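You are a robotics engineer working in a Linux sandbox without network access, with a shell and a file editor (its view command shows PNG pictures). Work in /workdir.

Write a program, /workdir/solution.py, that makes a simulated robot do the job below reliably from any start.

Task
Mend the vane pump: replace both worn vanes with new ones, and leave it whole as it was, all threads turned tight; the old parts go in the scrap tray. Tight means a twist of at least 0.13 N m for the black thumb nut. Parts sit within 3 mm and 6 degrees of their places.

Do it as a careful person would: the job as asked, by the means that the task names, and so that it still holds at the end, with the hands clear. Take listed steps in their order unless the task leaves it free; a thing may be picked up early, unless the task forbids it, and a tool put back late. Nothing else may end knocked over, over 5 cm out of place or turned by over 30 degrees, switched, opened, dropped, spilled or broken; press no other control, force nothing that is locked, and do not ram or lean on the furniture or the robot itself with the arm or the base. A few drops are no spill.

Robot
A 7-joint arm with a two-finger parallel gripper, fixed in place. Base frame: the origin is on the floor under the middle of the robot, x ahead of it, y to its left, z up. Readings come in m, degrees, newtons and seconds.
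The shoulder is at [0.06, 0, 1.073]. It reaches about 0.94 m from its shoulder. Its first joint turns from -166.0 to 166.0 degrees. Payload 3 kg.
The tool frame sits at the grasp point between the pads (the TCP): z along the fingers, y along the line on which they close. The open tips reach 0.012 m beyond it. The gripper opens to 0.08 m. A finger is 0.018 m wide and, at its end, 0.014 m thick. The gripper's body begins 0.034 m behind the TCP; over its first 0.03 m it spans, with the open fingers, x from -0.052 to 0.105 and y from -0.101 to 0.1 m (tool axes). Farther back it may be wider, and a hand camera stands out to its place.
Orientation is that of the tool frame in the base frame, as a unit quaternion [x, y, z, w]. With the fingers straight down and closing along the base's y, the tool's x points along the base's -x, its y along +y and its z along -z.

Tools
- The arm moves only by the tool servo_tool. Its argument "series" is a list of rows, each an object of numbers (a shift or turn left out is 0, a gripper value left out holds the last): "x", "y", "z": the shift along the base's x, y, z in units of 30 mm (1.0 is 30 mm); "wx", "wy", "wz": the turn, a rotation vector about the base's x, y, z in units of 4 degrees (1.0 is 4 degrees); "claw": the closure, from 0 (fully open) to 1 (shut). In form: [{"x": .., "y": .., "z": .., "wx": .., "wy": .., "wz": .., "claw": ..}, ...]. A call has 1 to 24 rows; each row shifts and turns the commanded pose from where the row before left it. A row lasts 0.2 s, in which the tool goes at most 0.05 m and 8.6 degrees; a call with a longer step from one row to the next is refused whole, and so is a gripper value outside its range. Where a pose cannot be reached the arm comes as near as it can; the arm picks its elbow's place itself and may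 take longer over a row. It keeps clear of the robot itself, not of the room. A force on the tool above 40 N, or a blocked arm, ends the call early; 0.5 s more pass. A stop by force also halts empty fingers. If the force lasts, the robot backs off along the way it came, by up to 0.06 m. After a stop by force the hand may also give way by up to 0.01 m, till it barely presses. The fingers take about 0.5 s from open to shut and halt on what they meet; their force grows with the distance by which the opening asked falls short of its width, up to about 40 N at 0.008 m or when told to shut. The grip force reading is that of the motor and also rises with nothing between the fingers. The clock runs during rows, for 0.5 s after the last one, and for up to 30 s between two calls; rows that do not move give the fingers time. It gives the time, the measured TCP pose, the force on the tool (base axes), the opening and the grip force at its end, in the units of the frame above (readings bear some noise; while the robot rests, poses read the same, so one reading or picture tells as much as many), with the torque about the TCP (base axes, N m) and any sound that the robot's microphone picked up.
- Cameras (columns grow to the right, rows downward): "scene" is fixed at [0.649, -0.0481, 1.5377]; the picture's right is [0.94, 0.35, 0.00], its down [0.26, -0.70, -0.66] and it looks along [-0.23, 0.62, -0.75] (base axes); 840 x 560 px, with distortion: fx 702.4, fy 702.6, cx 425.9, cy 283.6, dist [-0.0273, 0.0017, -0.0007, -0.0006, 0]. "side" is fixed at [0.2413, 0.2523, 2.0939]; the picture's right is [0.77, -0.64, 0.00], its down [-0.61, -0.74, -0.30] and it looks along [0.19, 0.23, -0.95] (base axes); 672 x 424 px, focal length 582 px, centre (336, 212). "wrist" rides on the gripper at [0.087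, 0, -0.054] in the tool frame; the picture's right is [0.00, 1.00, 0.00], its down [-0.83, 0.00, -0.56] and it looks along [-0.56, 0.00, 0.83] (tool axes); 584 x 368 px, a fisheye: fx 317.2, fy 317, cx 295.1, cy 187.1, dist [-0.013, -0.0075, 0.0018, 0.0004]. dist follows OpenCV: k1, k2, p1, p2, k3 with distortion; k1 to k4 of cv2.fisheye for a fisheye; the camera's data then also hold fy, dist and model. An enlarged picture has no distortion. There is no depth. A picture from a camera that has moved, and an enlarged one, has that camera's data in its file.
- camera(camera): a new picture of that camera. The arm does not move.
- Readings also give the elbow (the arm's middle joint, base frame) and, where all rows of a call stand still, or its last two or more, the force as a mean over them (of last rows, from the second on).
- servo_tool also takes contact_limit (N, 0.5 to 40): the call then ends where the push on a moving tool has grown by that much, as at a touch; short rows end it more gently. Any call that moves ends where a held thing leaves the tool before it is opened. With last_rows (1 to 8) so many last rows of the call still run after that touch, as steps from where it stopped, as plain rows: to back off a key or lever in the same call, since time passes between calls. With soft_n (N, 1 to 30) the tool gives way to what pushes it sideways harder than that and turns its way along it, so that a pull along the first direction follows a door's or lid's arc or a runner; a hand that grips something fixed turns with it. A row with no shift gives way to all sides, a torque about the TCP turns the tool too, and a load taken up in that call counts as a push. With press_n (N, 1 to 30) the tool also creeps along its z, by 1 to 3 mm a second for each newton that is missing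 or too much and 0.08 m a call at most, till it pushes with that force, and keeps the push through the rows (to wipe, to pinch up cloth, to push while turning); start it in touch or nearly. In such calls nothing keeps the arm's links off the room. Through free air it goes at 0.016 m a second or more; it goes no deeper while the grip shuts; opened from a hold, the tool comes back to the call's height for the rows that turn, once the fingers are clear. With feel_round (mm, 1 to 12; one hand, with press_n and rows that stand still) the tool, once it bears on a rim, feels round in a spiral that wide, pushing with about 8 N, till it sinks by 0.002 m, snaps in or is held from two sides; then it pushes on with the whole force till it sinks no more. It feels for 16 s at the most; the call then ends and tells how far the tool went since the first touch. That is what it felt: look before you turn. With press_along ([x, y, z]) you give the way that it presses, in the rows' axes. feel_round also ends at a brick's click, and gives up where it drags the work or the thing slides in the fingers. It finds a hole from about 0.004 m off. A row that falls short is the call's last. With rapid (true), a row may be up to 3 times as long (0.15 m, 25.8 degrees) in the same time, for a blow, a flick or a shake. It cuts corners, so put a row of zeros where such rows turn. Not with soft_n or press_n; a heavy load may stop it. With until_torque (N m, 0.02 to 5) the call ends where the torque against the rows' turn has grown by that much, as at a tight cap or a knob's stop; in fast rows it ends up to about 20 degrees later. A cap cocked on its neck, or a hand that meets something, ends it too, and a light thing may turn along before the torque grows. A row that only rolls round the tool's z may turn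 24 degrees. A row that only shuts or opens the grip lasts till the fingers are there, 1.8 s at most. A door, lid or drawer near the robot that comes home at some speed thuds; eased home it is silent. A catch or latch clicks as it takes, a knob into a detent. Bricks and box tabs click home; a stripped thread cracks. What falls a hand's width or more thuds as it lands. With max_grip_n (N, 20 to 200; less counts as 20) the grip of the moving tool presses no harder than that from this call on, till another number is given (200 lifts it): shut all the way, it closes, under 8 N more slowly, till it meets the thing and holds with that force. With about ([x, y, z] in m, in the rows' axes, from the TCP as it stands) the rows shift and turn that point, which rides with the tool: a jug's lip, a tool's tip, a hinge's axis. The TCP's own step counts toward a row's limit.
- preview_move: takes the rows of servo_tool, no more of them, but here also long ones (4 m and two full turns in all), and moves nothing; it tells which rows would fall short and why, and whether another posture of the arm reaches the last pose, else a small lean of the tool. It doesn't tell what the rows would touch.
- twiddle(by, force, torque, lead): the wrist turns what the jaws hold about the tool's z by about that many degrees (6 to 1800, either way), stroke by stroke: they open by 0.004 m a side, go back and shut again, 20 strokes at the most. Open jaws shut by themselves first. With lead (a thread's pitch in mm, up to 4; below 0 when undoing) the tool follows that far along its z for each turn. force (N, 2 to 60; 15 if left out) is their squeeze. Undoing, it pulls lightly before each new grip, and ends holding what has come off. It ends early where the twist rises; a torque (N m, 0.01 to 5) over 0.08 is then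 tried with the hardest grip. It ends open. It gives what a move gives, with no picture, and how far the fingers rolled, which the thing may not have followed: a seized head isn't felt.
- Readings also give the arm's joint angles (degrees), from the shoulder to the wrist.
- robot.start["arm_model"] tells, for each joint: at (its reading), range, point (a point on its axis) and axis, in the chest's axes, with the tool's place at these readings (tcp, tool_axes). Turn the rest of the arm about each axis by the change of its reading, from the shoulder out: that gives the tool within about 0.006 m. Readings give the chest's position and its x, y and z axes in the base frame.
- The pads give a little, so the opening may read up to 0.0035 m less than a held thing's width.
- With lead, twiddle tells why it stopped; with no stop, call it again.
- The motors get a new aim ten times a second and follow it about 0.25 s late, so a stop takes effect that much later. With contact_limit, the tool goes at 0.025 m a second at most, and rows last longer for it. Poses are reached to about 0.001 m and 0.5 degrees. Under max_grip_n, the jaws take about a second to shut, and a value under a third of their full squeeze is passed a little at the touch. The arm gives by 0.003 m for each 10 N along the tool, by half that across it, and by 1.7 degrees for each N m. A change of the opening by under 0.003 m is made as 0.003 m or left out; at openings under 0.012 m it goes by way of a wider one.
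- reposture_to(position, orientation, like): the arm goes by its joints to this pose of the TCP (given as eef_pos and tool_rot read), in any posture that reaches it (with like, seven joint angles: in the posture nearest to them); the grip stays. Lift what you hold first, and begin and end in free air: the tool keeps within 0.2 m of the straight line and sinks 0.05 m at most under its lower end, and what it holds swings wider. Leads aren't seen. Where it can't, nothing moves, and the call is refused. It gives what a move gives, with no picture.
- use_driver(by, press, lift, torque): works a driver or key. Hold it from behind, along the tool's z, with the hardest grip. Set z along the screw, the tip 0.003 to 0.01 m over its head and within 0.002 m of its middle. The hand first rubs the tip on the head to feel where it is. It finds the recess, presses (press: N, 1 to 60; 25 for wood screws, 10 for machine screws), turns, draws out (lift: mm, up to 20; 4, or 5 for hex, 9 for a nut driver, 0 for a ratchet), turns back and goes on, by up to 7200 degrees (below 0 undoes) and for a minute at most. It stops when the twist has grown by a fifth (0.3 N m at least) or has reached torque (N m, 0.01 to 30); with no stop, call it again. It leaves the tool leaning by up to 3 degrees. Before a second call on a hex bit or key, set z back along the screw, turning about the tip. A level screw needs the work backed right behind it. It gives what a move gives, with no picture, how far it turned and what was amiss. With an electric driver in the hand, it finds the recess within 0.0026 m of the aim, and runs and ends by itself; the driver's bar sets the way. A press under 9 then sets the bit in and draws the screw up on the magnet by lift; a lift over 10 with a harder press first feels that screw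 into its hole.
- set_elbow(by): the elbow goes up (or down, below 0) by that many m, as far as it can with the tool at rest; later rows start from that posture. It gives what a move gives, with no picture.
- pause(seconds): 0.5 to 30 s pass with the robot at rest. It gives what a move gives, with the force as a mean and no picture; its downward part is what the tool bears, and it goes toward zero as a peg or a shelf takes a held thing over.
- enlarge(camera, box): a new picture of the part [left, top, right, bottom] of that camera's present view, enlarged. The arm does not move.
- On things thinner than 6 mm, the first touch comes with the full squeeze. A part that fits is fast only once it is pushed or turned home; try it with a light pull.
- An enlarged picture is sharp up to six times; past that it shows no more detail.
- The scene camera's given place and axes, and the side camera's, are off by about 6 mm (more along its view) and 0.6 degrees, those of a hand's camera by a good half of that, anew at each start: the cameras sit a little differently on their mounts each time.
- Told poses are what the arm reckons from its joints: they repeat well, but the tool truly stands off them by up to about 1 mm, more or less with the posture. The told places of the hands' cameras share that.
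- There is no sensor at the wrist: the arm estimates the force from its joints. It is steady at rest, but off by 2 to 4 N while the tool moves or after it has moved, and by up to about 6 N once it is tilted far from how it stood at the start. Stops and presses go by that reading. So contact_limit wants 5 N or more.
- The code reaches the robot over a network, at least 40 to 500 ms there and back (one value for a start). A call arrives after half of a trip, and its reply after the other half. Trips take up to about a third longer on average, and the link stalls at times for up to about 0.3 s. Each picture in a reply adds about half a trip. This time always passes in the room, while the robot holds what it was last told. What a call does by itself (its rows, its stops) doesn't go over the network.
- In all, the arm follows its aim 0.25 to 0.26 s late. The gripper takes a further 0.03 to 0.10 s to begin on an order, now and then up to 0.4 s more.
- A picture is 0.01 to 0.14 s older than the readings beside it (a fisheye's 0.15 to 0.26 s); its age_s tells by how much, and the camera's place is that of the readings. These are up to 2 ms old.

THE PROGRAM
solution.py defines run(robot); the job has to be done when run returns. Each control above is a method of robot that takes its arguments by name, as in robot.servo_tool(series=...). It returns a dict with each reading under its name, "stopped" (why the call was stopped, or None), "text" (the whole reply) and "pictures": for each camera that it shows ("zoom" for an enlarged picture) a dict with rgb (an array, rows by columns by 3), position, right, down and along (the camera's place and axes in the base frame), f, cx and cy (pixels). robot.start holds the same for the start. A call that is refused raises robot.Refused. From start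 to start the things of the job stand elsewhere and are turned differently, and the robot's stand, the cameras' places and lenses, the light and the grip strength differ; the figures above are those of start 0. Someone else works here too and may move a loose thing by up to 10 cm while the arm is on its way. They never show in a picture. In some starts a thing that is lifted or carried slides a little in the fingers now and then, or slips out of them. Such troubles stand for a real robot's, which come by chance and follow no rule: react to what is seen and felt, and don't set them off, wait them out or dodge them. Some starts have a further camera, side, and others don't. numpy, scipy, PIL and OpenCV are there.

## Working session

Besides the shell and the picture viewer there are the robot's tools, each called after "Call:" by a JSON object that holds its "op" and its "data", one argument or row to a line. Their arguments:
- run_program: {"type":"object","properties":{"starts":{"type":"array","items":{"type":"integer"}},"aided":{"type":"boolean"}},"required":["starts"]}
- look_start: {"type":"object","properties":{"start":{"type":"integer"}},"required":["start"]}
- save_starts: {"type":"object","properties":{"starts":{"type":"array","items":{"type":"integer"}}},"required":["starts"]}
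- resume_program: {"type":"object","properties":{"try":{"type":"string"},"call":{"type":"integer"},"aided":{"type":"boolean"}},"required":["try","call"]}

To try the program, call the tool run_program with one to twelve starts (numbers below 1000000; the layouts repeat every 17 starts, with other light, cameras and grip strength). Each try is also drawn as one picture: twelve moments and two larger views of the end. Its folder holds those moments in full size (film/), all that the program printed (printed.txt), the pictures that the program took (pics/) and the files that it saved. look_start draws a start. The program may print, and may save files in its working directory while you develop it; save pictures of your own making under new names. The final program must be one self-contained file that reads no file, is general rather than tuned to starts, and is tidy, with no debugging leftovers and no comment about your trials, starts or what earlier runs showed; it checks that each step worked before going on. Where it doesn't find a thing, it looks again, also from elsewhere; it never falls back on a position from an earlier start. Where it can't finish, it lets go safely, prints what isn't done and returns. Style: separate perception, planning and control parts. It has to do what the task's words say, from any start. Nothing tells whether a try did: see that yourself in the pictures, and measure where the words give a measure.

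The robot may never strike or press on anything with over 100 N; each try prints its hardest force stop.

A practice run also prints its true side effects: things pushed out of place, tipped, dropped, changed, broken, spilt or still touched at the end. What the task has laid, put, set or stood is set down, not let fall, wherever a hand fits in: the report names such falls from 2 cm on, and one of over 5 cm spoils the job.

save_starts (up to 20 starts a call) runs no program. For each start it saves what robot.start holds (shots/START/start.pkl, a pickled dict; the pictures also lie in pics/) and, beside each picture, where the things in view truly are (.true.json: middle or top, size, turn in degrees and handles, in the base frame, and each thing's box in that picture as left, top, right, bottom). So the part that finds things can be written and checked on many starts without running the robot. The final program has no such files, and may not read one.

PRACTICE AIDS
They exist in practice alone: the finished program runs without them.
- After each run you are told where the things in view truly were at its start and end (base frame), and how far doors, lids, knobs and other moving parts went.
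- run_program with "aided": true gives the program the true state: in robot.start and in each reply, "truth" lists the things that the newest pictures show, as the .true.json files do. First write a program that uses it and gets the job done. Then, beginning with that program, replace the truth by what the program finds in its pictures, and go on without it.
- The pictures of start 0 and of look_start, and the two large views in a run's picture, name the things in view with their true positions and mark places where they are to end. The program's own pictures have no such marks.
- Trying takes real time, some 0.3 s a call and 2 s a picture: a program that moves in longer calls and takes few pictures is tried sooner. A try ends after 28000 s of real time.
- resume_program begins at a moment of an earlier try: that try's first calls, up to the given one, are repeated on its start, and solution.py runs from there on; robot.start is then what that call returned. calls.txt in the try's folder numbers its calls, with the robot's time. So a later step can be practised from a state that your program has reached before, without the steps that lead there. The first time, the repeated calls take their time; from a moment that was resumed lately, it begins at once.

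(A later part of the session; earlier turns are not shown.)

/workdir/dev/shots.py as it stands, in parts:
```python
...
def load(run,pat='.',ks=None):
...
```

```bash
cd /workdir && cat dev/cal3.py dev/e6.py dev/e7.py dev/shots.py
```

```text
exec(open('/workdir/dev/measure.py').read())
D=dict(pu=75,pv0=-75,pv1=59,pz=5,dr=56,dz=16,su=67,sv0=-67,sv1=51,sr=4.5,sz=8,hx=2.2,lu=35,lv0=-72,lv1=-61,
  rv=-11.5,rr=14,rz=45.6,slot=2.25,shr=3.8,shz=57.8,sht=2.8,stu=42,str=3,stz=68.3,stt=2.0,vu0=4.2,vu1=21.5,vz=44.8,vt=2,thz=54.2,
  Ro=32,Ri=26,Rf=29.5,Re=9,Rn=6.5,Rh=3.3,RH=30, Ch=3.3,CH=8,Cb=9.5,Cbt=8.5,Cbz=18,
  Bu=22,Bv=23,Bt=2,BH=14,Be=9,Bh=3.3,Bw=23, Nr=11,Nb=6.5,Nz=14,NH=24,Nh=3,
  fx=9,fz1=12,fz0=-8,fp=9,ft=14)
def base(d):
    return Shape(Prism(box(-d.pu,d.pu,d.pv0,d.pv1),0,d.pz,'top',3),Prism(circle(0,0,d.dr),d.pz,d.dz,'top',3),
      *[Prism(cut(circle(a*d.su,b,d.sr),circle(a*d.su,b,d.hx)),d.pz,d.sz,'top',1) for a in(-1,1) for b in(d.sv0,d.sv1)],
      Prism(box(-d.lu,d.lu,d.lv0,d.lv1),d.pz,d.pz+.4,'top'),
      Prism(cut(circle(0,d.rv,d.rr),box(-20,20,d.rv-d.slot,d.rv+d.slot)),d.dz,d.rz),Prism(circle(0,d.rv,d.shr),d.dz,d.shz-1,'top sides',1),Prism(circle(0,d.rv,d.sht),d.shz-1,d.shz,'top',1),
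      *[Prism(circle(a*d.stu,0,d.str),d.dz,d.stz-1,'sides',1) for a in(-1,1)],*[Prism(circle(a*d.stu,0,d.stt),d.stz-1,d.stz,'top',1) for a in(-1,1)])
def vanes(d): return Shape(Prism(box(d.vu0,d.vu1,d.rv-d.vt,d.rv+d.vt),d.dz,d.vz),Prism(box(-d.vu1,-d.vu0,d.rv-d.vt,d.rv+d.vt),d.dz,d.vz))
def outline(d): return union(common(circle(0,0,d.Ro),box(-60,60,-d.Rf,d.Rf)),box(-d.stu,d.stu,-d.Rn,d.Rn),circle(d.stu,0,d.Re),circle(-d.stu,0,d.Re))
def ring(d): return Shape(Prism(cut(outline(d),circle(0,0,d.Ri),circle(d.stu,0,d.Rh),circle(-d.stu,0,d.Rh)),0,d.RH))
def cover(d): return Shape(Prism(cut(outline(d),circle(d.stu,0,d.Ch),circle(-d.stu,0,d.Ch)),0,d.CH),Prism(circle(0,d.rv,d.Cb),d.CH,d.Cbz-1,'sides bottom'),Prism(circle(0,d.rv,d.Cbt),d.Cbz-1,d.Cbz,'top'))
def baffle(d):
    P=[]
    for a in(-1,1):
        P.append(Prism(cut(hull(arc(a*d.stu,0,d.Be)+[(a*d.Bu,-d.Bw),(a*d.Bu,d.Bw)]),circle(a*d.stu,0,d.Bh)),0,d.Bt))
        P.append(Prism(box(*sorted((a*d.Bu,a*(d.Bu-d.Bt))),-d.Bv,d.Bv),0,d.BH-d.Bt,'sides'))
    return Shape(*P,Prism(box(-d.Bu,d.Bu,-d.Bv,d.Bv),d.BH-d.Bt,d.BH,'top sides'))
def nut(d): return Shape(Prism(cut(circle(0,0,d.Nb),circle(0,0,d.Nh)),0,d.Nz,spacing=1),Prism(cut(circle(0,0,d.Nr),circle(0,0,d.Nh)),d.Nz,d.NH,spacing=1))
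def finger(d): return Shape(Prism(box(-d.fx,d.fx,0,d.ft),d.fz0,d.fz1,''))
def slant(d): return Shape(Prism(hull([(9,-6),(15,-6),(27,-40),(14,-40)]),-10.5,10.5,''))
B=dict(base=base,vanes=vanes,ring=ring,cover=cover,baffle=baffle,nut=nut,_finger=finger,_slant=slant)
SL=pose([0,0,0],np.array([[0,0,1],[1,0,0],[0,1,0.]]))
obs=[];state={};sig={}
st0=pickle.load(open('tmp/cal2.pkl','rb'))[1]
for s,cu,cv_ in ((0,-50,725),(9,0,575)):
    L=pickle.load(open(f'runs/006_start{s}/shots.pkl','rb'))
    T0=flat(*(U_*cu+V_*cv_+[0,0,740]),-45)
    state[f'm{s}']=st0[f'm{s}']; sig[f'm{s}']=[3,3,3,.4,.4,.4]; state[f'p{s}']=np.zeros(4); sig[f'p{s}']=[1,1,.5,.1]
    for i,e in enumerate(L):
        m=re.match(r'(rotor|whole|baffle|cover|ring|baffle_table|cover_table|ring_table)(\d+|_close|_top)$',e['name']) if (re:=__import__('re')) else 0
        if not m: continue
        k=f'v{s}_{i}'; state[k]=np.zeros(6); sig[k]=[.3,.3,.3,.05,.05,.05]
        ct=lambda st,s=s: inverse(pose(st[f'm{s}'][:3])@MOUNT@nudge([0,0,0,*st[f'm{s}'][3:]]))
        fn=lambda st,tool=tool_of(e),k=k,s=s,T0=T0,ct=ct: ct(st)@inverse(tool@nudge(st[k]))@T0@flat(*st[f'p{s}'])
        at=lambda T,fn=fn: (lambda st: fn(st)@T)
        g=m.group(1); items=[]
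        if 'table' in g:
            n=g[:-6]; U,V=dict(baffle=(70,-165),cover=(200,-165),ring=(190,-50))[n]; kk=f'o{s}{n}'; state[kk]=np.zeros(4); sig[kk]=[2,2,.3,1]
            items=[(n,lambda st,fn=fn,kk=kk,U=U,V=V: fn(st)@flat(U,V,0)@flat(*st[kk]))]
        else:
            items=[('base',fn)]; lv=['rotor','ring','cover','baffle','whole'].index(g)
            if lv<2: items.append(('vanes',at(np.eye(4))))
            for j,(n,z) in enumerate((('ring',16),('cover',46),('baffle',54))):
                if lv>j:
                    kk=f'a{s}{n}'; state[kk]=np.zeros(4); sig[kk]=[.1,.1,.1,.1]
                    items.append((n,lambda st,fn=fn,kk=kk,z=z: fn(st)@flat(0,0,z)@flat(*st[kk])))
            if lv==4: items+=[('nut',at(flat(a*42,0,56))) for a in(-1,1)]
        for a in (0,180):
            F=flat(0,0,0,a)@pose([0,e['gap']*500,0])
            items+=[('_finger',lambda st,F=F,ct=ct: ct(st)@F),('_slant',lambda st,F=F,ct=ct: ct(st)@F@SL)]
        obs.append(dict(view=View(e['pic'],None),items=items,name=e['name']))
if __name__=='__main__':
    free=[f for f in D if f not in('dz','fx','fz1','fz0','fp','ft')]
    d,st=measure(B,D,free,obs,state,sig,[12,10,8,6,5,4,3,3])
    for k in st: print(k,st[k]) if k[0]!='v' else 0
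    print(np.std([st[k] for k in st if k[0]=='v'],axis=0))
    pickle.dump((dict(d),st),open('tmp/cal3.pkl','wb'))
    show(B,d,[obs[i] for i in (0,4,6,7,12,13,18,19,21)],st)
import re
def run(robot):
    try: job(robot)
    except Trouble as e:
        print('ABORT', e)
        robot.tag='abort'; o=robot.camera(camera='wrist'); print(o.get('truth')); robot.pause(seconds=1); o=robot.camera(camera='scene'); print(o.get('truth'))
def job(robot):
    a = Arm(robot)
    u=np.array([.70711,-.70711,0]); v=np.array([.70711,.70711,0])
    c=np.array([t for t in robot.start['truth'] if t['name']=='oil baffle'][0]['centre'])*1e3
    c=u*round(c@u/25)*25+v*round(c@v/25)*25+Z*740; print(c)
    P=flat(*c,-45)
    def T(U,V,z,h=0,pitch=0): return P@fingers_down((U,V,z),h)@pose(rotation=turn(Y,pitch))
    def loc(p=None): return apply(inverse(P),place(a.tool) if p is None else p)
    def shot(name,box=(155,70,435,350),pat=None):
        robot.tag=name; o=robot.enlarge(camera='wrist',box=list(box))
        L=[(t['name'],loc(np.array(t.get('centre',t.get('top')))*1e3).round(1),t['yaw']+45,t.get('tilt')) for t in o['truth'] if pat and re.search(pat,t['name'])]
        print('   TRUTH',L,'tool',loc()); return L
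    def roll(deg,dz=0):
        n=int(np.ceil(abs(deg)/24)); return [dict(wz=deg/n/4,z=dz/n/30) for _ in range(n)]
    def up(z,**k): a.move(shifted(a.aim,Z*(z-loc()[2])),**k)
    def touch(z,limit=6,step=3,**k):
        s=a.move(shifted(a.aim,Z*(z-loc()[2])),step=step,contact_limit=limit,may_stop=True,**k); print('   touch',loc(),s and 'STOP'); return s
    tray=[t for t in robot.start['truth'] if t['name']=='scrap tray' and 'top' in t][0]
    a.move(T(0,0,260,-45)); a.reposture(T(0,0,200)); a.move(T(0,0,200))
    for h in (0,-90):
        a.move(T(0,0,140,h),rest=1); shot('whole',(135,0,455,320))
    a.reposture(T(0,0,170))
    home={}
    for U,pu,pv in ((42,-20,-160),(-42,-90,-160)):
        a.move(T(U,0,120),gap=32); a.move(T(U,0,82.5),step=10); a.settle(T(U,0,82.5))
        a.fingers(0,rest=2,max_grip_n=25); home[U]=a.tool; print('   nut grip',loc()); shot('nut_gripped',(195,140,395,340))
        a.fingers(31); a.servo(roll(-132),a.aim); z=82.5
        for k in range(9):
            rows=([dict(claw=.62)]+roll(-264,z-loc()[2]) if k else [])+[dict(claw=1.0)]+roll(264,.73)
            if a.servo(rows,T(U,0,z+.73,132),max_grip_n=25): raise Trouble('stroke')
            z+=.73
        up(125,step=4,contact_limit=10); a.move(T(U,0,120)); shot('nut_in_hand',(195,140,395,340),'nut')
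        a.reposture(T(U,0,130)); a.move(T(U,0,120))
        a.move(T(pu,pv,120)); shot('nut_in_hand',(195,140,395,340),'nut'); a.move(T(pu,pv,32)); touch(15); a.fingers(40); up(120)
    park={'baffle':(68.5,70,-165,54),'cover':(59.5,200,-165,46),'ring':(38,190,-50,16)}
    for name,(z,U,V,dz) in park.items():
        a.move(T(0,0,110),gap=80); a.move(T(0,0,z),step=10,contact_limit=8); a.settle(T(0,0,z))
        a.fingers(0,rest=2,max_grip_n=30); home[name]=a.tool; print('   grip',loc()); shot(name+'_gripped')
        up(110,step=4,contact_limit=12); a.move(T(U,V,110)); shot(name+'_hand',pat=name)
        a.move(T(U,V,z-dz+8)); touch(z-dz-5); a.fingers(80); up(110)
    a.move(T(0,-11.5,100),gap=14,rest=1); shot('rotor',(195,60,395,260),'vane')
    a.move(T(0,-11.5,100),gap=44); a.move(T(0,-11.5,45),step=10,contact_limit=8); a.settle(T(0,-11.5,45)); a.fingers(0,rest=3,max_grip_n=25); print('   rotor grip',loc()); a.fingers(44); up(100)
    tu,tv,_=loc(np.array(tray['top'])*1e3)
    for s in (1,-1):
        a.move(T(s*23.8,-11.5,95),gap=14); a.move(T(s*23.8,-11.5,43),step=10,contact_limit=8); a.settle(T(s*23.8,-11.5,43)); shot('vane_open',(225,160,365,300))
        a.fingers(0,rest=3,max_grip_n=25); home[s]=a.tool; print('   vane grip',loc()); shot('vane_gripped',(225,160,365,300))
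        up(80,step=4,contact_limit=12); up(110); shot('worn_hand',(215,130,375,290),'worn')
        a.move(T(tu+s*15,tv,110)); shot('worn_hand',(215,130,375,290),'worn'); a.move(T(tu+s*15,tv-10,110,-90)); a.move(T(tu+s*15,tv-10,38,-90)); touch(24); a.fingers(14); up(110); shot('tray',(135,0,455,320),'worn')
        a.move(T(tu,tv,110))
    for s,U in ((1,274),(-1,326)):
        a.move(T(150,0,110))
        if s==1:
            for h in (-90,-45,0): a.move(T(300,70,90,h),rest=1); shot('rack',(175,20,415,260),'new')
        a.move(T(U+s*11.2,70,70),gap=14,rest=1); shot('rack_close',(215,90,375,250),'new')
        a.move(T(U+s*11.2,70,31.4),step=10,contact_limit=8); a.settle(T(U+s*11.2,70,31.4)); a.fingers(0,rest=3,max_grip_n=25); print('   new grip',loc()); shot('new_gripped',(225,160,365,300))
        up(50,step=4,contact_limit=12); up(100); shot('new_hand',(215,130,375,290),'new')
        a.move(T(150,-11.5,100)); a.move(T(s*24.6,-11.5,100)); a.move(T(s*24.6,-11.5,76),step=10)
        v0=loc(place(home[s]))[1]
        for off in (1.6,1.2,.8,.5,0):
            a.move(T(s*24.6,v0+off,75)); a.settle(T(s*24.6,v0+off,75),(.5,.15)); 
            if off==0: shot('new_over',(215,130,375,290),'new')
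            touch(66,step=1.5,limit=5)
            print('   off',off,'got',loc()[1]-v0,loc()[2])
            if loc()[2]<68 and off==0: break
            up(75,step=3)
        touch(38,limit=8); a.fingers(14); up(100); shot('new_in',(195,60,395,260),'new')
    a.move(T(0,-15,100,-90),gap=56,rest=1); shot('new_in',(195,60,395,260),'new')
    a.move(T(0,-16,43,-90),step=8,contact_limit=8); a.settle(T(0,-16,43,-90)); a.fingers(0,rest=2,max_grip_n=20); print('   squeeze',loc(),a.gap); a.fingers(54); up(100); shot('squeezed',(195,60,395,260),'new')
    a.reposture(T(0,0,130))
    for name in ('ring','cover','baffle'):
        z,U,V,dz=park[name]
        a.move(T(U,V,110),gap=80); shot(name+'_table',(175,10,415,250),name); a.move(T(U,V,z-dz+.3),step=10); a.settle(T(U,V,z-dz+.3)); a.fingers(0,rest=2,max_grip_n=30); up(110)
        hu,hv,_=loc(place(home[name]))
        a.move(T(hu,hv,110)); shot(name+'_over',pat=name); zz=z-dz+68.5+4
        a.move(T(hu,hv,zz),step=10); a.settle(T(hu,hv,zz)); touch(z-5,limit=10); shot(name+'_on',pat=name); a.fingers(80); up(110)
    for U,pu,pv in ((42,-20,-160),(-42,-90,-160)):
        a.move(T(pu,pv,110),gap=40); shot('nut_table',(195,60,395,260),'nut'); a.move(T(pu,pv,26.5),step=10); a.settle(T(pu,pv,26.5)); a.fingers(0,rest=2,max_grip_n=25); up(120)
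        hu,hv,_=loc(place(home[U]))
        a.move(T(hu,hv,120)); a.move(T(hu,hv,99),step=10); a.settle(T(hu,hv,99)); shot('nut_over',(195,140,395,340),'nut'); touch(80,step=2)
        if U>0:
            for k in range(3):
                a._read(robot.twiddle(by=1800,lead=1,force=20,torque=.25)); print('   twiddle',loc(),a.text)
                if 'twist' in a.text: break
            a.aim=a.tool
        else:
            z=loc()[2]
            for k in range(9):
                rows=([dict(claw=.62)]+roll(264) if k else [dict(claw=1.0)])
                a.servo(rows+[dict(claw=1.0)],a.aim,max_grip_n=25)
                s=a.servo(roll(-264 if k else -132,-.73 if k else -.36),a.aim,until_torque=.15); print('   stroke',loc(),s)
                if s: break
            a._read(robot.twiddle(by=720,lead=1,force=20,torque=.25)); print('   twiddle',loc(),a.text); a.aim=a.tool
        a.fingers(36); up(130); a.reposture(T(U,0,150)); shot('done',pat='nut')
    a.move(T(0,-100,250))
import re
def run(robot):
    try: job(robot)
    except Trouble as e:
        print('ABORT', e)
        robot.pause(seconds=1); robot.tag='abort'; o=robot.camera(camera='wrist'); o=robot.camera(camera='scene'); print('  ',o.get('truth'))
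def job(robot):
    a = Arm(robot); rng=np.random.default_rng(int(robot.start['eef_pos'][0]*1e4)%1000)
    u=np.array([.70711,-.70711,0]); v=np.array([.70711,.70711,0])
    c=np.array([t for t in robot.start['truth'] if t['name']=='oil baffle'][0]['centre'])*1e3
    c=u*round(c@u/25)*25+v*round(c@v/25)*25+Z*740; print(' ',c)
    P=flat(*c,-45)
    def T(U,V,z,h=0,pitch=0): return P@fingers_down((U,V,z),h)@pose(rotation=turn(Y,pitch))
    def loc(p=None): return apply(inverse(P),place(a.tool) if p is None else p)
    def shot(name,box=(155,70,435,350),pat=None):
        robot.tag=name; o=robot.enlarge(camera='wrist',box=list(box))
        L=[(t['name'],loc(np.array(t.get('centre',t.get('top')))*1e3).round(1).tolist(),t['yaw']+45,t.get('tilt')) for t in o['truth'] if pat and re.search(pat,t['name'])]
        print('   TRUTH',L,'tool',loc()); return L
    def roll(deg,dz=0,per=24):
        n=int(np.ceil(abs(deg)/per)); return [dict(wz=deg/n/4,z=dz/n/30) for _ in range(n)]
    def up(z,**k): a.move(shifted(a.aim,Z*(z-loc()[2])),**k)
    def touch(z,limit=6,step=3,**k):
        s=a.move(shifted(a.aim,Z*(z-loc()[2])),step=step,contact_limit=limit,may_stop=True,**k); print('   touch',loc(),s and 'STOP'); return s
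    def feel(w,n):
        a.servo([dict(x=0.)]*4,a.aim,press_n=n,feel_round=w); a.aim=a.tool; print('   feel',loc())
    a.move(T(0,0,260,-45)); a.reposture(T(0,0,200)); a.move(T(0,0,200))
    for h,p in ((0,0),(-90,-20),(-45,20),(60,0)):
        F=T(0,0,0,h,p); a.move(shifted(F,Z*45-F[:3,2]*100),rest=1); shot('whole',(135,0,455,320))
    a.reposture(T(0,0,170))
    home={}; nuts=((42,130,20),(-42,190,20))
    for U,pu,pv in nuts:
        a.move(T(U,0,120),gap=32); a.move(T(U,0,82.5),step=10); a.settle(T(U,0,82.5))
        a.servo(roll(-132),T(U,0,82.5,-132)); z=82.5
        a.fingers(0,rest=2,max_grip_n=25); print('   BREAK')
        for k in range(8): a.servo(roll(3)+[dict(x=0.)],a.aim@pose(rotation=turn(Z,-3)))
        a.fingers(31); a.servo(roll(-24),T(U,0,82.5,-132))
        for k in range(9):
            rows=([dict(claw=.62)]+roll(-264,z-loc()[2]) if k else [])+[dict(claw=1.0)]+roll(264,.73)
            if a.servo(rows,T(U,0,z+.73,132),max_grip_n=25): raise Trouble('stroke')
            z+=.73
        up(110,step=4,contact_limit=10)
        a.reposture(T(U,0,130)); a.move(T(U,0,120)); home[U]=T(U,0,0)
        a.move(T(pu,pv,120)); shot('nut_in_hand',(195,140,395,340),'nut'); a.move(T(pu,pv,32)); touch(15); a.fingers(40); up(120)
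    park={'baffle':(68.5,-20,-150,54),'cover':(59.5,100,-150,46),'ring':(38,190,-70,16)}
    for name,(z,U,V,dz) in park.items():
        a.move(T(0,0,110),gap=80); a.move(T(0,0,z),step=10,contact_limit=8); a.settle(T(0,0,z))
        a.fingers(0,rest=2,max_grip_n=30); home[name]=a.tool; print('   grip',loc())
        up(110,step=4,contact_limit=12); a.move(T(U,V,110)); shot(name+'_hand',pat=name)
        a.move(T(U,V,z-dz+8)); touch(z-dz-5,step=2); a.fingers(80); up(110)
    s=1
    a.move(T(s*24.3,-11.5,95),gap=14); a.move(T(s*24.3,-11.5,43),step=10,contact_limit=8); a.settle(T(s*24.3,-11.5,43))
    a.fingers(0,rest=3,max_grip_n=25); print('   vane grip',loc()); up(80,step=4,contact_limit=12)
    for k in range(10):
        off=rng.choice([-1,1])*rng.uniform(.6,1.3); a.move(T(25.3,-11.5+off,75.5)); a.settle(T(25.3,-11.5+off,75.5),(.5,.4)); t0=robot.last['t']
        if touch(66,step=1.5,limit=5):
            if k%2: feel(2,6)
            else:
                for w in (1.5,-3,3.7,-4.4):
                    d=P[:3,:3]@[0,w,0]; n=int(abs(w)/.3); z0=loc()[2]
                    a.servo([dict(z=-1./30)]*(w==1.5)+[dict(x=d[0]/n/30,y=d[1]/n/30)]*n,a.aim); a.aim=a.tool; print('   sweep',loc())
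        print('   VANE',k,'feel' if k%2 else 'sweep',round(off,2),loc(),'t',robot.last['t']-t0); touch(60,limit=8); shot('vane_try',(215,130,375,290),'worn'); up(78,step=4)
    a.move(T(25,-11.5,75)); a.settle(T(25,-11.5,75),(.5,.2))
    if touch(66,step=1.5,limit=5): feel(2,6)
    touch(38,limit=8); a.fingers(14); up(100)
    a.move(T(0,-16,100,-90),gap=56,rest=1); a.move(T(0,-16,43,-90),step=8,contact_limit=8); a.fingers(0,rest=2,max_grip_n=20); print('   squeeze',loc(),a.gap); a.fingers(54); up(100)
    a.reposture(T(0,0,130))
    for name in ('ring','cover','baffle'):
        z,U,V,dz=park[name]
        a.move(T(U,V,110),gap=80); a.move(T(U,V,z-dz+.3),step=10); a.settle(T(U,V,z-dz+.3)); a.fingers(0,rest=2,max_grip_n=30); up(110)
        if a.gap<5: raise Trouble('missed')
        for k in range(4):
            hu,hv=rng.normal(0,.8,2)
            a.move(T(hu,hv,110)); zz=z-dz+68.5+4
            a.move(T(hu,hv,zz),step=10); t0=robot.last['t']
            for j in range(5):
                touch(z-3,limit=8)
                if loc()[2]<z+1.5: break
                feel(3,8)
                if loc()[2]<z+1.5: break
            print('   PART',name,round(hu,1),round(hv,1),j,loc(),'t',robot.last['t']-t0); shot(name+'_on',pat=name)
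            if k<3: up(100,step=4,contact_limit=15)
        a.fingers(80); up(110)
    for U,pu,pv in nuts:
        a.move(T(pu,pv,110),gap=40); a.move(T(pu,pv,26.5),step=10); a.settle(T(pu,pv,26.5)); a.fingers(0,rest=2,max_grip_n=25); up(120)
        if a.gap<5: raise Trouble('missed')
        a.move(T(U,0,120)); a.servo(roll(132),T(U,0,120,132)); a.move(T(U,0,99,132),step=10); a.settle(T(U,0,99,132)); touch(85,step=2)
        if loc()[2]>89.6: feel(2,6)
        z=loc()[2]
        for k in range(7):
            rows=([dict(claw=.62)]+roll(264,z-loc()[2])+[dict(claw=1.0)] if k else [])
            if rows: a.servo(rows,T(U,0,z,132),max_grip_n=25); a.settle(T(U,0,z,132))
            s=a.servo([dict(z=-1.2/30)]*(k<2)+roll(-264,-.73),T(U,0,z-.73,-132)); z-=.73; print('   stroke',loc(),s); shot('nut_turn',(195,140,395,340),'nut')
        done=0
        for k in range(4):
            a.servo([dict(claw=.62)]+roll(264,z-loc()[2]),T(U,0,z,132)); a.settle(T(U,0,z,132)); a.fingers(0,rest=2,max_grip_n=25); base=[]
            for j in range(26):
                a.servo(roll(-10,-.028,5),a.aim@pose(rotation=turn(Z,10))); base.append(robot.last['ft_torque'][2])
                if j>3 and base[-1]-np.median(base[:3])>(.3 if U>0 else 2.): done=1; break
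            print('   TORQUE',base); z-=.73; shot('nut_turn',(195,140,395,340),'nut')
            if done or (U<0 and max(base)-min(base)>.3): break
        a.fingers(36,rest=2); a.fingers(0,rest=2,max_grip_n=25); print('   BREAK2')
        if U>0:
            for k in range(8): a.servo(roll(3)+[dict(x=0.)],a.aim@pose(rotation=turn(Z,-3)))
            a._read(robot.twiddle(by=360,lead=1,force=20,torque=.25)); a.aim=a.tool
        else:
            a.fingers(0,rest=2,max_grip_n=200); a.fingers(36); a.move(T(U,0,82.5,60)); a.fingers(0,rest=2); base=[]
            for k in range(14): a.servo(roll(-8,0,4),a.aim@pose(rotation=turn(Z,8))); base.append(robot.last['ft_torque'][2])
            print('   HARD',base)
        a.fingers(36); up(130); a.reposture(T(U,0,150)); shot('done',pat='nut')
    for p,h in ((-25,0),(-35,0),(-45,0),(-55,0),(45,170),(60,170),(75,170)):
        try: a.reposture(T(190,-70,170,h,p))
        except robot.Refused as e: print('   refused',e); continue
        a.fingers(17); a.move(T(190,-70,90,h,p),contact_limit=7,may_stop=True); touch(5,limit=6); print('   LEAN',p,loc()); robot.tag='lean'; robot.camera(camera='scene'); up(170)
    print('finished')
import sys,pickle,cv2,numpy as np,re,glob
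def load(run,pat='.',ks=None):
    out=[]
    for f in sorted(glob.glob(f'/workdir/runs/{run}/shots/*.pkl')):
        k=int(f.split('/')[-1][:-4])
        if ks is not None and k not in ks: continue
        e=pickle.load(open(f,'rb'))
        if re.search(pat,e['name']):
            e['pic']['rgb']=cv2.imdecode(e['pic']['rgb'],1); e['k']=k; out.append(e)
    return out
def montage(ims,cols,size,names=None,out='/workdir/tmp/a.png'):
    R=[]
    for k,i in enumerate(ims):
        s=size/max(i.shape[:2]); i=cv2.resize(np.ascontiguousarray(i),None,fx=s,fy=s,interpolation=cv2.INTER_AREA if s<1 else cv2.INTER_CUBIC)
        if names: cv2.putText(i,names[k],(4,14),0,.5,(0,255,255),1)
        R.append(i)
    h=max(i.shape[0] for i in R); w=max(i.shape[1] for i in R)
    R=[cv2.copyMakeBorder(i,0,h-i.shape[0],0,w-i.shape[1],cv2.BORDER_CONSTANT) for i in R]
    while len(R)%cols: R.append(np.zeros_like(R[0]))
    cv2.imwrite(out,np.vstack([np.hstack(R[k:k+cols]) for k in range(0,len(R),cols)]))
if __name__=='__main__':
    pat=sys.argv[2]; L=load(sys.argv[1],'.',[int(x) for x in pat.split(',')]) if pat[0].isdigit() else load(sys.argv[1],pat)
    montage([e['pic']['rgb'][...,::-1] for e in L],int(sys.argv[3]),int(sys.argv[4]),[f"{e['k']} {e['name']}" for e in L])
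```

View /workdir/start0/pics/000_scene.png

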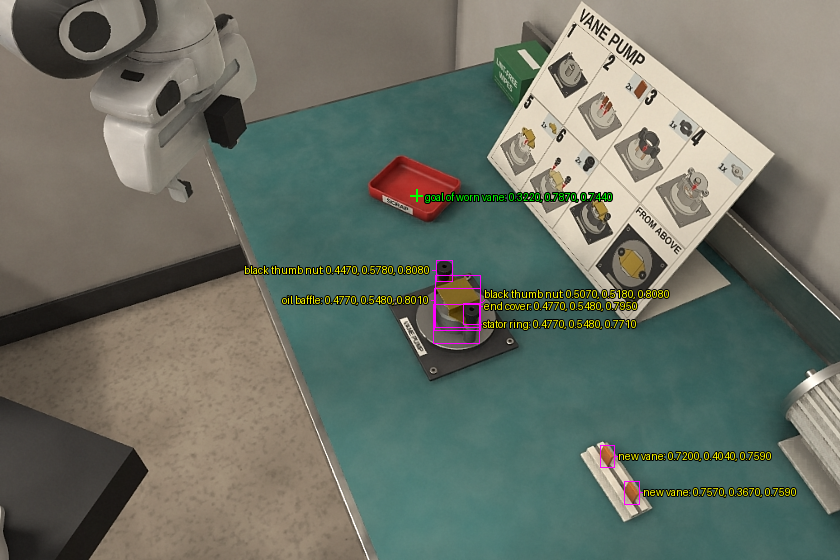

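```bash
cd /workdir && ls runs && python dev/shots.py 010_start2 'whole|hand|_on' 5 300 2>&1 | tail -3; python - <<'E'
import pickle
s=pickle.load(open('/workdir/shots/0/start.pkl','rb'))
for k,v in s.items():
    if k=='pictures':
        for c,p in v.items(): print(c,{a:(b if a!='rgb' else b.shape) for a,b in p.items()})
    else: print(k, str(v)[:900])
E
```

```text
002_start3
003_start3
004_start3
005_start3
006_start0
006_start9
007_start0
007_start9
008_start0
008_start9
009_start0
009_start14
009_start2
009_start5
009_start7
009_start9
010_start0
010_start1
010_start10
010_start11
010_start13
010_start17
010_start2
010_start4
stopped None
text t: 0.0
eef_pos: [0.223, 0.423, 1.0592]
tool_rot: [0.0, 1.0, 0.0, 0.0]
contact_force: [-0.1, 0.1, 0.0]
ft_torque: [0.01, 0.0, 0.01]
finger_gap: 0.0801
grasp_force: 0.2
joint angles: [68.3, -15.3, 0.6, 137.3, 0.2, 58.0, 68.8]
elbow: [0.0582, -0.0032, 1.4001]
chest position: [0.0001, 0.0, 1.0729]
chest axes: [[1.0, 0.0002, 0.0], [-0.0002, 1.0, 0.0], [0.0, 0.0, 1.0]]
t 0.0
eef_pos [0.223, 0.423, 1.0592]
tool_rot [0.0, 1.0, 0.0, 0.0]
contact_force [-0.1, 0.1, 0.0]
ft_torque [0.01, 0.0, 0.01]
finger_gap 0.0801
grasp_force 0.2
joint angles [68.3, -15.3, 0.6, 137.3, 0.2, 58.0, 68.8]
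elbow [0.0582, -0.0032, 1.4001]
chest position [0.0001, 0.0, 1.0729]
chest axes [[1.0, 0.0002, 0.0], [-0.0002, 1.0, 0.0], [0.0, 0.0, 1.0]]
scene {'position': array([ 0.649 , -0.0481,  1.5377]), 'right': array([0.9375, 0.3479, 0.    ]), 'down': array([ 0.2615, -0.7047, -0.6595]), 'along': array([-0.2295,  0.6183, -0.7517]), 'f': 702.4, 'cx': 425.9, 'cy': 283.6, 'fy': 702.6, 'dist': array([-0.0273,  0.0017, -0.0007, -0.0006,  0.    ]), 'model': 'radial', 'age_s': 0.111, 'rgb': (560, 840, 3)}
wrist {'position': array([0.1363, 0.424 , 1.1119]), 'right': array([ 1.0e-04,  1.0e+00, -1.3e-03]), 'down': array([8.272e-01, 6.000e-04, 5.620e-01]), 'along': array([ 0.562 , -0.0011, -0.8272]), 'f': 317.2, 'cx': 295.1, 'cy': 187.1, 'fy': 317.0, 'dist': array([-0.013 , -0.0075,  0.0018,  0.0004]), 'model': 'fisheye', 'age_s': 0.186, 'rgb': (368, 584, 3)}
side {'position': array([0.2413, 0.2523, 2.0939]), 'right': array([ 0.7705, -0.6375,  0.    ]), 'down': array([-0.6084, -0.7353, -0.2985]), 'along': array([ 0.1903,  0.23  , -0.9544]), 'f': 582.5, 'cx': 336.0, 'cy': 212.0, 'age_s': 0.111, 'rgb': (424, 672, 3)}
arm_model {'at': [68.31, -15.35, 0.57, 137.33, 0.15, 58.02, 68.78], 'range': [[-164.0, 164.0], [-99.0, 99.0], [-164.0, 164.0], [6.0, 174.0], [-164.0, 164.0], [-33.0, 179.0], [-209.0, 119.0]], 'point': [[0.06, 0.0, 0.0], [0.06, 0.0, 0.0], [0.0291, -0.0777, 0.3047], [0.0577, -0.0035, 0.3266], [0.1912, 0.3409, 0.1931], [0.1912, 0.3409, 0.1931], [0.2231, 0.4229, 0.0861]], 'axis': [[0.0, 0.0, 1.0], [-0.9292, 0.3695, 0.0], [-0.0978, -0.246, 0.9643], [-0.9327, 0.3606, -0.0026], [0.3071, 0.7906, -0.5297], [-0.9322, 0.3619, -0.0003], [0.0003, -0.0003, -1.0]], 'slides': [False, False, False, False, False, False, False], 'tcp': [0.2232, 0.4229, -0.0139], 'tool_axes': [[-1.0, -0.0001, -0.0003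], [-0.0001, 1.0, -0.0003], [0.0003, -0.0003, -1.0]]}
```

View /workdir/tmp/a.png

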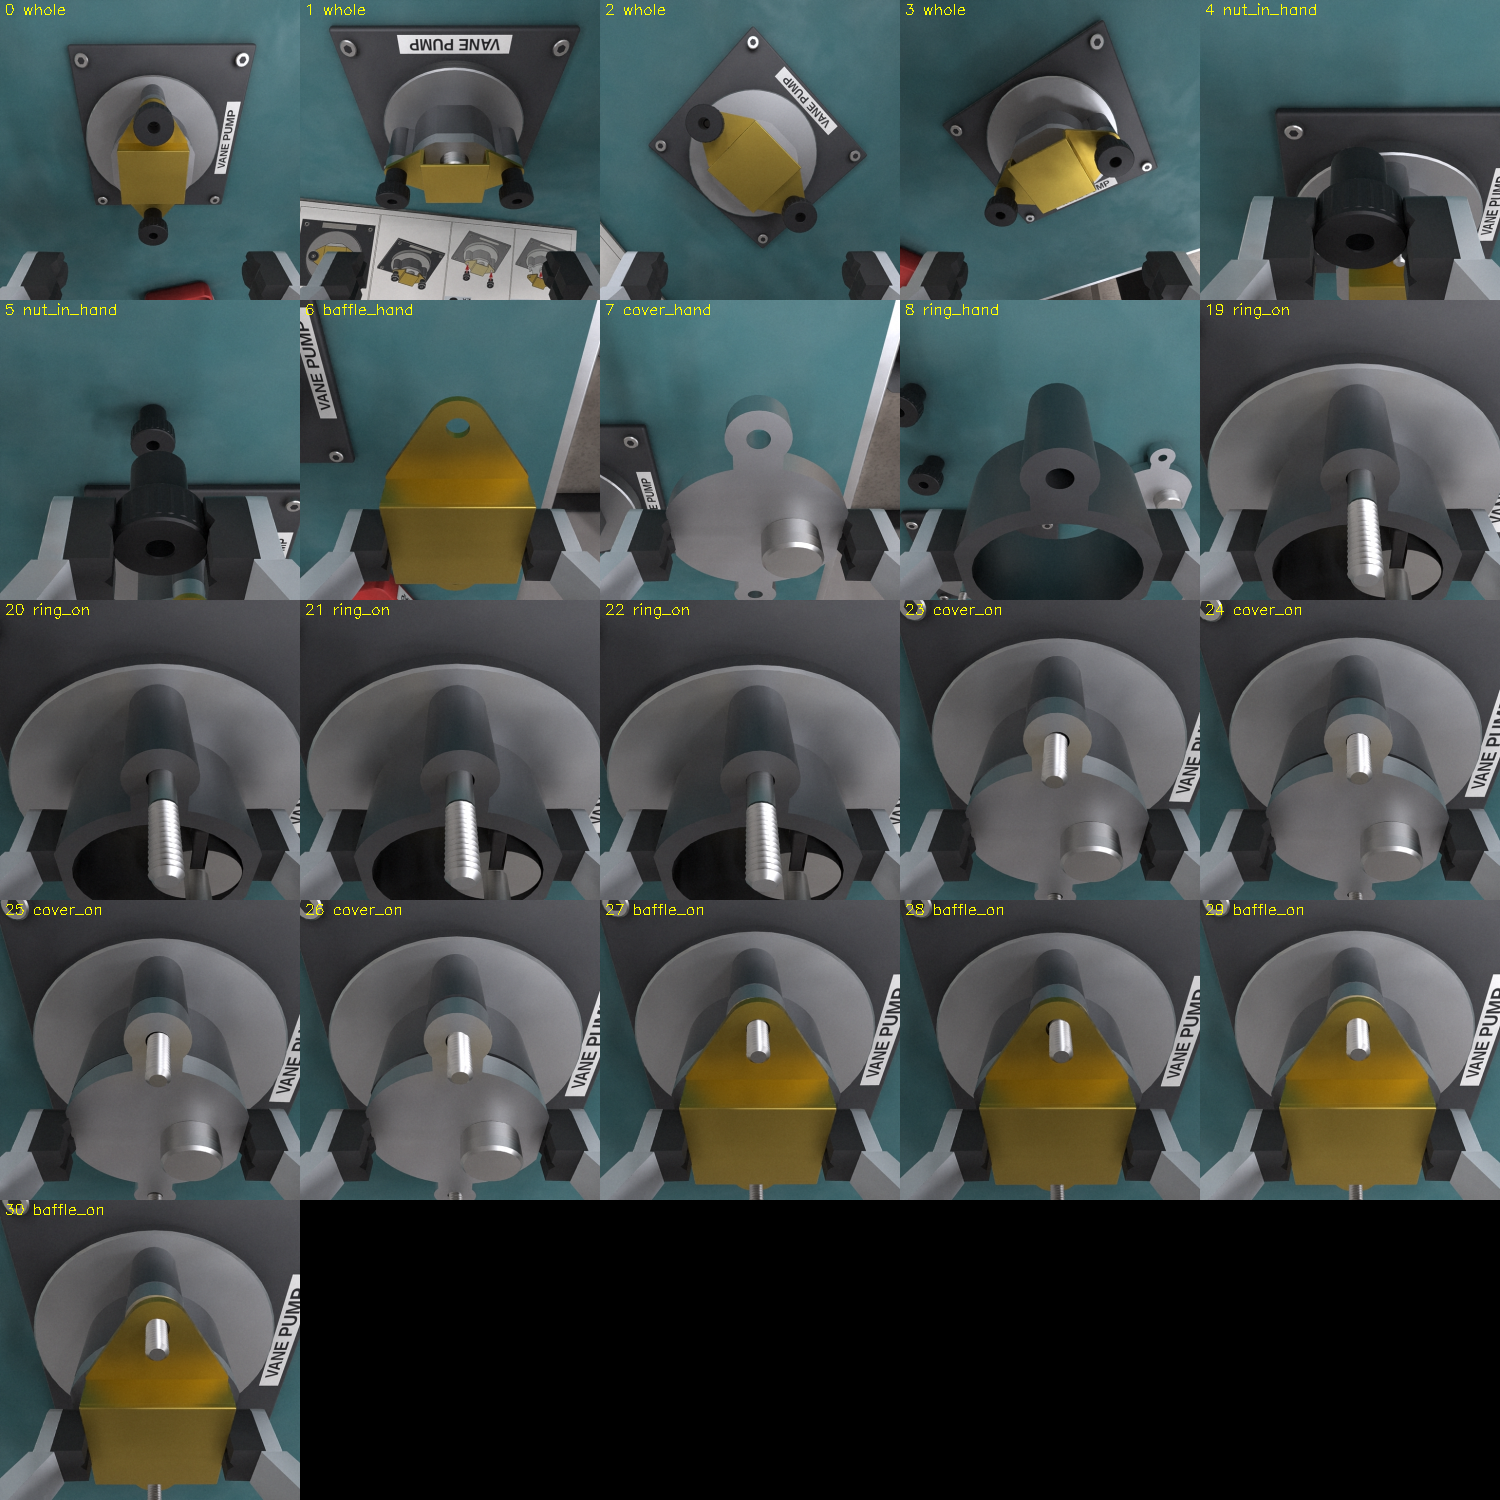

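```bash
cd /workdir && for s in 0 2 11 13 17; do echo == $s; grep -E "TORQUE|HARD" runs/010_start$s/log.txt | cut -c1-230; grep twiddl runs/010_start$s/log.txt | cut -c1-20,150-420; done; cat shots/0/pics/*scene*.true.json | head -c 1500; grep -rh preview runs/*/calls.txt | head -3
```

```text
== 0
   TORQUE [0.22, 0.31, 0.09, 0.25, 0.29, 0.31, 0.25, 0.19, 0.1, 0.28, 0.13, 0.24, 0.27, 0.32, 0.22, 0.22, 0.27, 0.29, 0.35, 0.39, 0.27, 0.3, 0.23, 0.3, 0.33, 0.26]
   TORQUE [0.16, 0.24, 0.19, 0.27, 0.24, 0.28, 0.09, 0.25, 0.16, 0.2, 0.19, 0.24, 0.17, 0.2, 0.25, 0.31, 0.16, 0.17, 0.2, 0.27, 0.15, 0.41, 0.22, 0.24, 0.13, 0.2]
   TORQUE [0.31, 0.21, 0.33, 0.21, 0.12, 0.17, 0.25, 0.27, 0.3, 0.16, 0.25, 0.23, 0.24, 0.17, 0.22, 0.27, 0.26, 0.43, 0.55, 0.23, 0.31, 0.39, 0.41, 0.08, 0.44, 0.34]
   TORQUE [0.46, 0.4, 0.38, 0.44, 0.52, 0.28, 0.38, 0.36, 0.35, 0.45, 0.31, 0.32, 0.48, 0.43, 0.25, 0.39, 0.44, 0.33, 0.31, 0.4, 0.34, 0.24, 0.47, 0.39, 0.24, 0.4]
   TORQUE [0.23, 0.24, 0.29, 0.21, 0.4, 0.33, 0.23, 0.26, 0.22, 0.31, 0.25, 0.27, 0.32, 0.35, 0.28, 0.28, 0.28, 0.36, 0.3, 0.25, 0.22, 0.29, 0.32, 0.37, 0.39, 0.4]
   TORQUE [0.18, 0.23, 0.29, 0.19, 0.18, 0.24, 0.28, 0.13, 0.18, 0.15, 0.25, 0.21, 0.16, 0.26, 0.11, 0.21, 0.18, 0.18, 0.26, 0.25, 0.19, 0.18, 0.25, 0.2, 0.16, 0.18]
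   TORQUE [0.15, 0.22, 0.09, 0.18, 0.16, 0.17, 0.22, 0.28, 0.16, 0.21, 0.23, 0.18, 0.31, 0.35, 0.23, 0.44, 0.34, 0.31, 0.31, 0.39, 0.18, 0.36, 0.46, 0.3, 0.31, 0.43]
   HARD [0.14, 0.22, 0.17, 0.14, 0.09, 0.18, 0.1, 0.09, 0.1, 0.01, 0.04, 0.04, 0.12, 0.11]
  #490 twiddl t=1000360, 'lead': 1, 'force': 20, 'torque': 0.25} fingers rolled: 350.0 strokes: 9
== 2
   TORQUE [-0.15, -0.12, -0.15, -0.04, -0.06, -0.07, -0.05, -0.08, -0.02, 0.04, 0.0, -0.03, 0.0, -0.04, -0.09, 0.0, -0.1, 0.05, 0.02, 0.01, 0.0, -0.02, 0.04, 0.07, 0.15, 0.06]
   TORQUE [0.03, -0.02, 0.18, -0.01, -0.1, -0.05, -0.06, -0.09, -0.06, -0.11, -0.01, -0.12, -0.11, -0.14, -0.04, 0.04, -0.03, -0.03, -0.02, -0.08, -0.03, -0.03, -0.11, 0.02, -0.03, 0.01]
   TORQUE [-0.12, -0.07, 0.0, -0.11, -0.14, -0.15, -0.06, 0.0, -0.1, 0.01, 0.09, -0.04, 0.0, 0.03, 0.09, 0.07, 0.25]
   TORQUE [-0.01, -0.14, -0.1, -0.09, -0.04, -0.05, 0.03, -0.11, -0.03, -0.09, -0.05, -0.12, -0.08, 0.07, 0.01, -0.03, -0.02, 0.03, -0.01, -0.06, -0.1, -0.02, 0.01, -0.01, 0.06, 0.07]
   TORQUE [-0.14, -0.07, -0.05, -0.08, -0.03, -0.02, 0.0, -0.05, -0.06, -0.16, -0.01, -0.02, 0.01, -0.07, -0.12, -0.18, -0.1, -0.1, -0.07, -0.12, -0.09, -0.13, -0.06, -0.02, -0.08, -0.03]
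   TORQUE [-0.09, -0.11, -0.12, -0.14, 0.02, 0.05, -0.07, -0.09, -0.13, -0.15, -0.08, -0.04, -0.06, -0.05, 0.01, -0.1, 0.0, -0.14, -0.11, -0.14, -0.06, -0.04, -0.01, 0.01, -0.03, -0.07]
   TORQUE [-0.07, -0.05, 0.1, 0.17, 0.0, 0.03, 0.18, 0.15, -0.02, 0.18, -0.03, -0.05, 0.11, 0.14, -0.03, 0.17, 0.1, 0.01, 0.14, 0.11, 0.04, 0.18, 0.15, 0.05, 0.14, 0.05]
   HARD [0.15, 0.15, 0.06, 0.19, 0.17, 0.12, 0.19, 0.2, 0.16, 0.03, 0.21, 0.17, 0.21, 0.06]
  #496 twiddl t=1035': 360, 'lead': 1, 'force': 20, 'torque': 0.25} fingers rolled: 360.0 strokes: 4
== 11
   TORQUE [-0.05, -0.05, -0.18, 0.07, -0.05, 0.14, 0.07, -0.13, 0.04, -0.18, -0.17, -0.19, -0.13, -0.1, -0.14, -0.07, 0.07, -0.29, -0.18, -0.01, -0.02, 0.08, -0.06, -0.02, -0.13, -0.02]
   TORQUE [-0.15, -0.19, -0.09, -0.09, -0.03, -0.04, -0.09, 0.01, -0.21, 0.07, -0.08, 0.06, -0.12, -0.06, 0.04, -0.08, -0.16, -0.2, 0.02, -0.04, -0.1, -0.23, 0.04, -0.15, -0.14, -0.04]
   TORQUE [-0.05, -0.17, -0.12, -0.02, -0.01, -0.08, -0.11, 0.11, -0.07, -0.15, -0.12, -0.26, -0.06, 0.09, -0.13, 0.09, 0.06, -0.01, 0.24]
   TORQUE [0.16, -0.07, -0.02, 0.0, -0.15, -0.14, -0.04, -0.13, -0.06, -0.07, 0.0, -0.01, -0.12, -0.16, -0.16, 0.03, -0.11, -0.05, 0.0, -0.11, 0.07, -0.09, -0.2, 0.0, -0.05, -0.06]
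   HARD [-0.21, -0.22, -0.22, -0.22, -0.22, -0.22, -0.23, -0.22, -0.22, -0.22, -0.23, -0.23, -0.23, -0.23]
  #487 twiddl t=835.by': 360, 'lead': 1, 'force': 20, 'torque': 0.25} fingers rolled: 12.0 strokes: 2 stopped: the twist at the wrist rose to the torque asked for
== 13
== 17
   TORQUE [-0.02, -0.01, 0.03, -0.03, 0.05, 0.19, -0.03, -0.01, -0.09, 0.01, 0.17, 0.01, -0.04, -0.01, 0.0, -0.03, 0.03, 0.06, 0.15, 0.05, -0.02, 0.03, -0.03, 0.03, -0.02, 0.06]
   TORQUE [0.11, -0.01, -0.03, -0.01, 0.01, 0.03, -0.01, 0.05, 0.09, 0.04, 0.01, -0.01, 0.0, -0.03, 0.0, -0.02, 0.04, 0.04, -0.01, 0.19, 0.05, 0.1, 0.08, 0.05, -0.03, -0.05]
   TORQUE [-0.06, 0.0, 0.08, 0.0, 0.06, 0.02, -0.02, 0.05, 0.01, 0.14, 0.12, 0.1, 0.24, 0.21, 0.04, 0.21, 0.24, 0.1, 0.21, 0.17, 0.2, 0.11, 0.21, 0.08, 0.14, 0.31]
   TORQUE [0.04, 0.11, 0.09, 0.05, 0.08, 0.06, 0.08, 0.12, 0.22, 0.02, 0.06, 0.07, 0.01, 0.04, -0.05, 0.0, 0.01, -0.08, 0.03, -0.02, 0.11, 0.04, 0.02, 0.07, 0.15, 0.12]
   TORQUE [-0.06, -0.01, 0.05, 0.03, 0.06, 0.04, 0.04, 0.07, 0.01, 0.09, 0.02, -0.03, 0.05, 0.09, -0.03, 0.05, 0.06, 0.05, -0.04, 0.03, 0.08, 0.0, 0.1, 0.11, 0.1, 0.08]
   TORQUE [0.01, 0.07, 0.1, 0.0, -0.01, 0.04, 0.01, 0.02, -0.07, 0.01, 0.06, 0.03, 0.01, 0.03, 0.03, 0.04, 0.06, 0.05, 0.02, 0.12, 0.27, 0.26, 0.19, 0.12, 0.07, 0.05]
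   HARD [-0.12, 0.0, -0.06, -0.02, -0.04, -0.05, -0.05, -0.07, -0.09, -0.04, -0.08, -0.08, -0.1, -0.06]
  #474 twiddl t=938.: 360, 'lead': 1, 'force': 20, 'torque': 0.25} fingers rolled: 294.0 strokes: 10 stopped: the twist at the wrist rose to the torque asked for
{"time_s": 0.0, "things": [{"name": "stator ring", "centre": [0.477, 0.548, 0.771], "size": [0.102, 0.059, 0.03], "yaw": -45.0, "tilt": 0, "foot_top_z": [0.756, 0.786], "box": [433, 304, 479, 343]}, {"name": "end cover", "centre": [0.477, 0.548, 0.795], "size": [0.102, 0.059, 0.018], "yaw": -45.0, "tilt": 0, "foot_top_z": [0.786, 0.804], "box": [434, 288, 480, 330]}, {"name": "oil baffle", "centre": [0.477, 0.548, 0.801], "size": [0.102, 0.046, 0.014], "yaw": -45.0, "tilt": 0, "foot_top_z": [0.794, 0.808], "box": [435, 275, 480, 327]}, {"name": "new vane", "centre": [0.72, 0.404, 0.759], "size": [0.017, 0.004, 0.029], "yaw": -45.0, "tilt": 0, "foot_top_z": [0.744, 0.773], "box": [600, 445, 614, 467]}, {"name": "new vane", "centre": [0.757, 0.367, 0.759], "size": [0.017, 0.004, 0.029], "yaw": -45.0, "tilt": 0, "foot_top_z": [0.744, 0.773], "box": [624, 481, 639, 504]}, {"name": "black thumb nut", "centre": [0.447, 0.578, 0.808], "size": [0.022, 0.022, 0.024], "yaw": -45.0, "tilt": 0, "foot_top_z": [0.796, 0.82], "box": [436, 260, 452, 281]}, {"name": "black thumb nut", "centre": [0.507, 0.518, 0.808], "size": [0.022, 0.022, 0.024], "yaw": -45.0, "tilt": 0, "foot_top_z": [0.796, 0.82], "box": [463, 303, 480, 324]}, {"name": "scrap tray", "top": [0.322, 0.787, 0.744], "size": [0.124, 0.094], "yaw": -13.0}]}
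```

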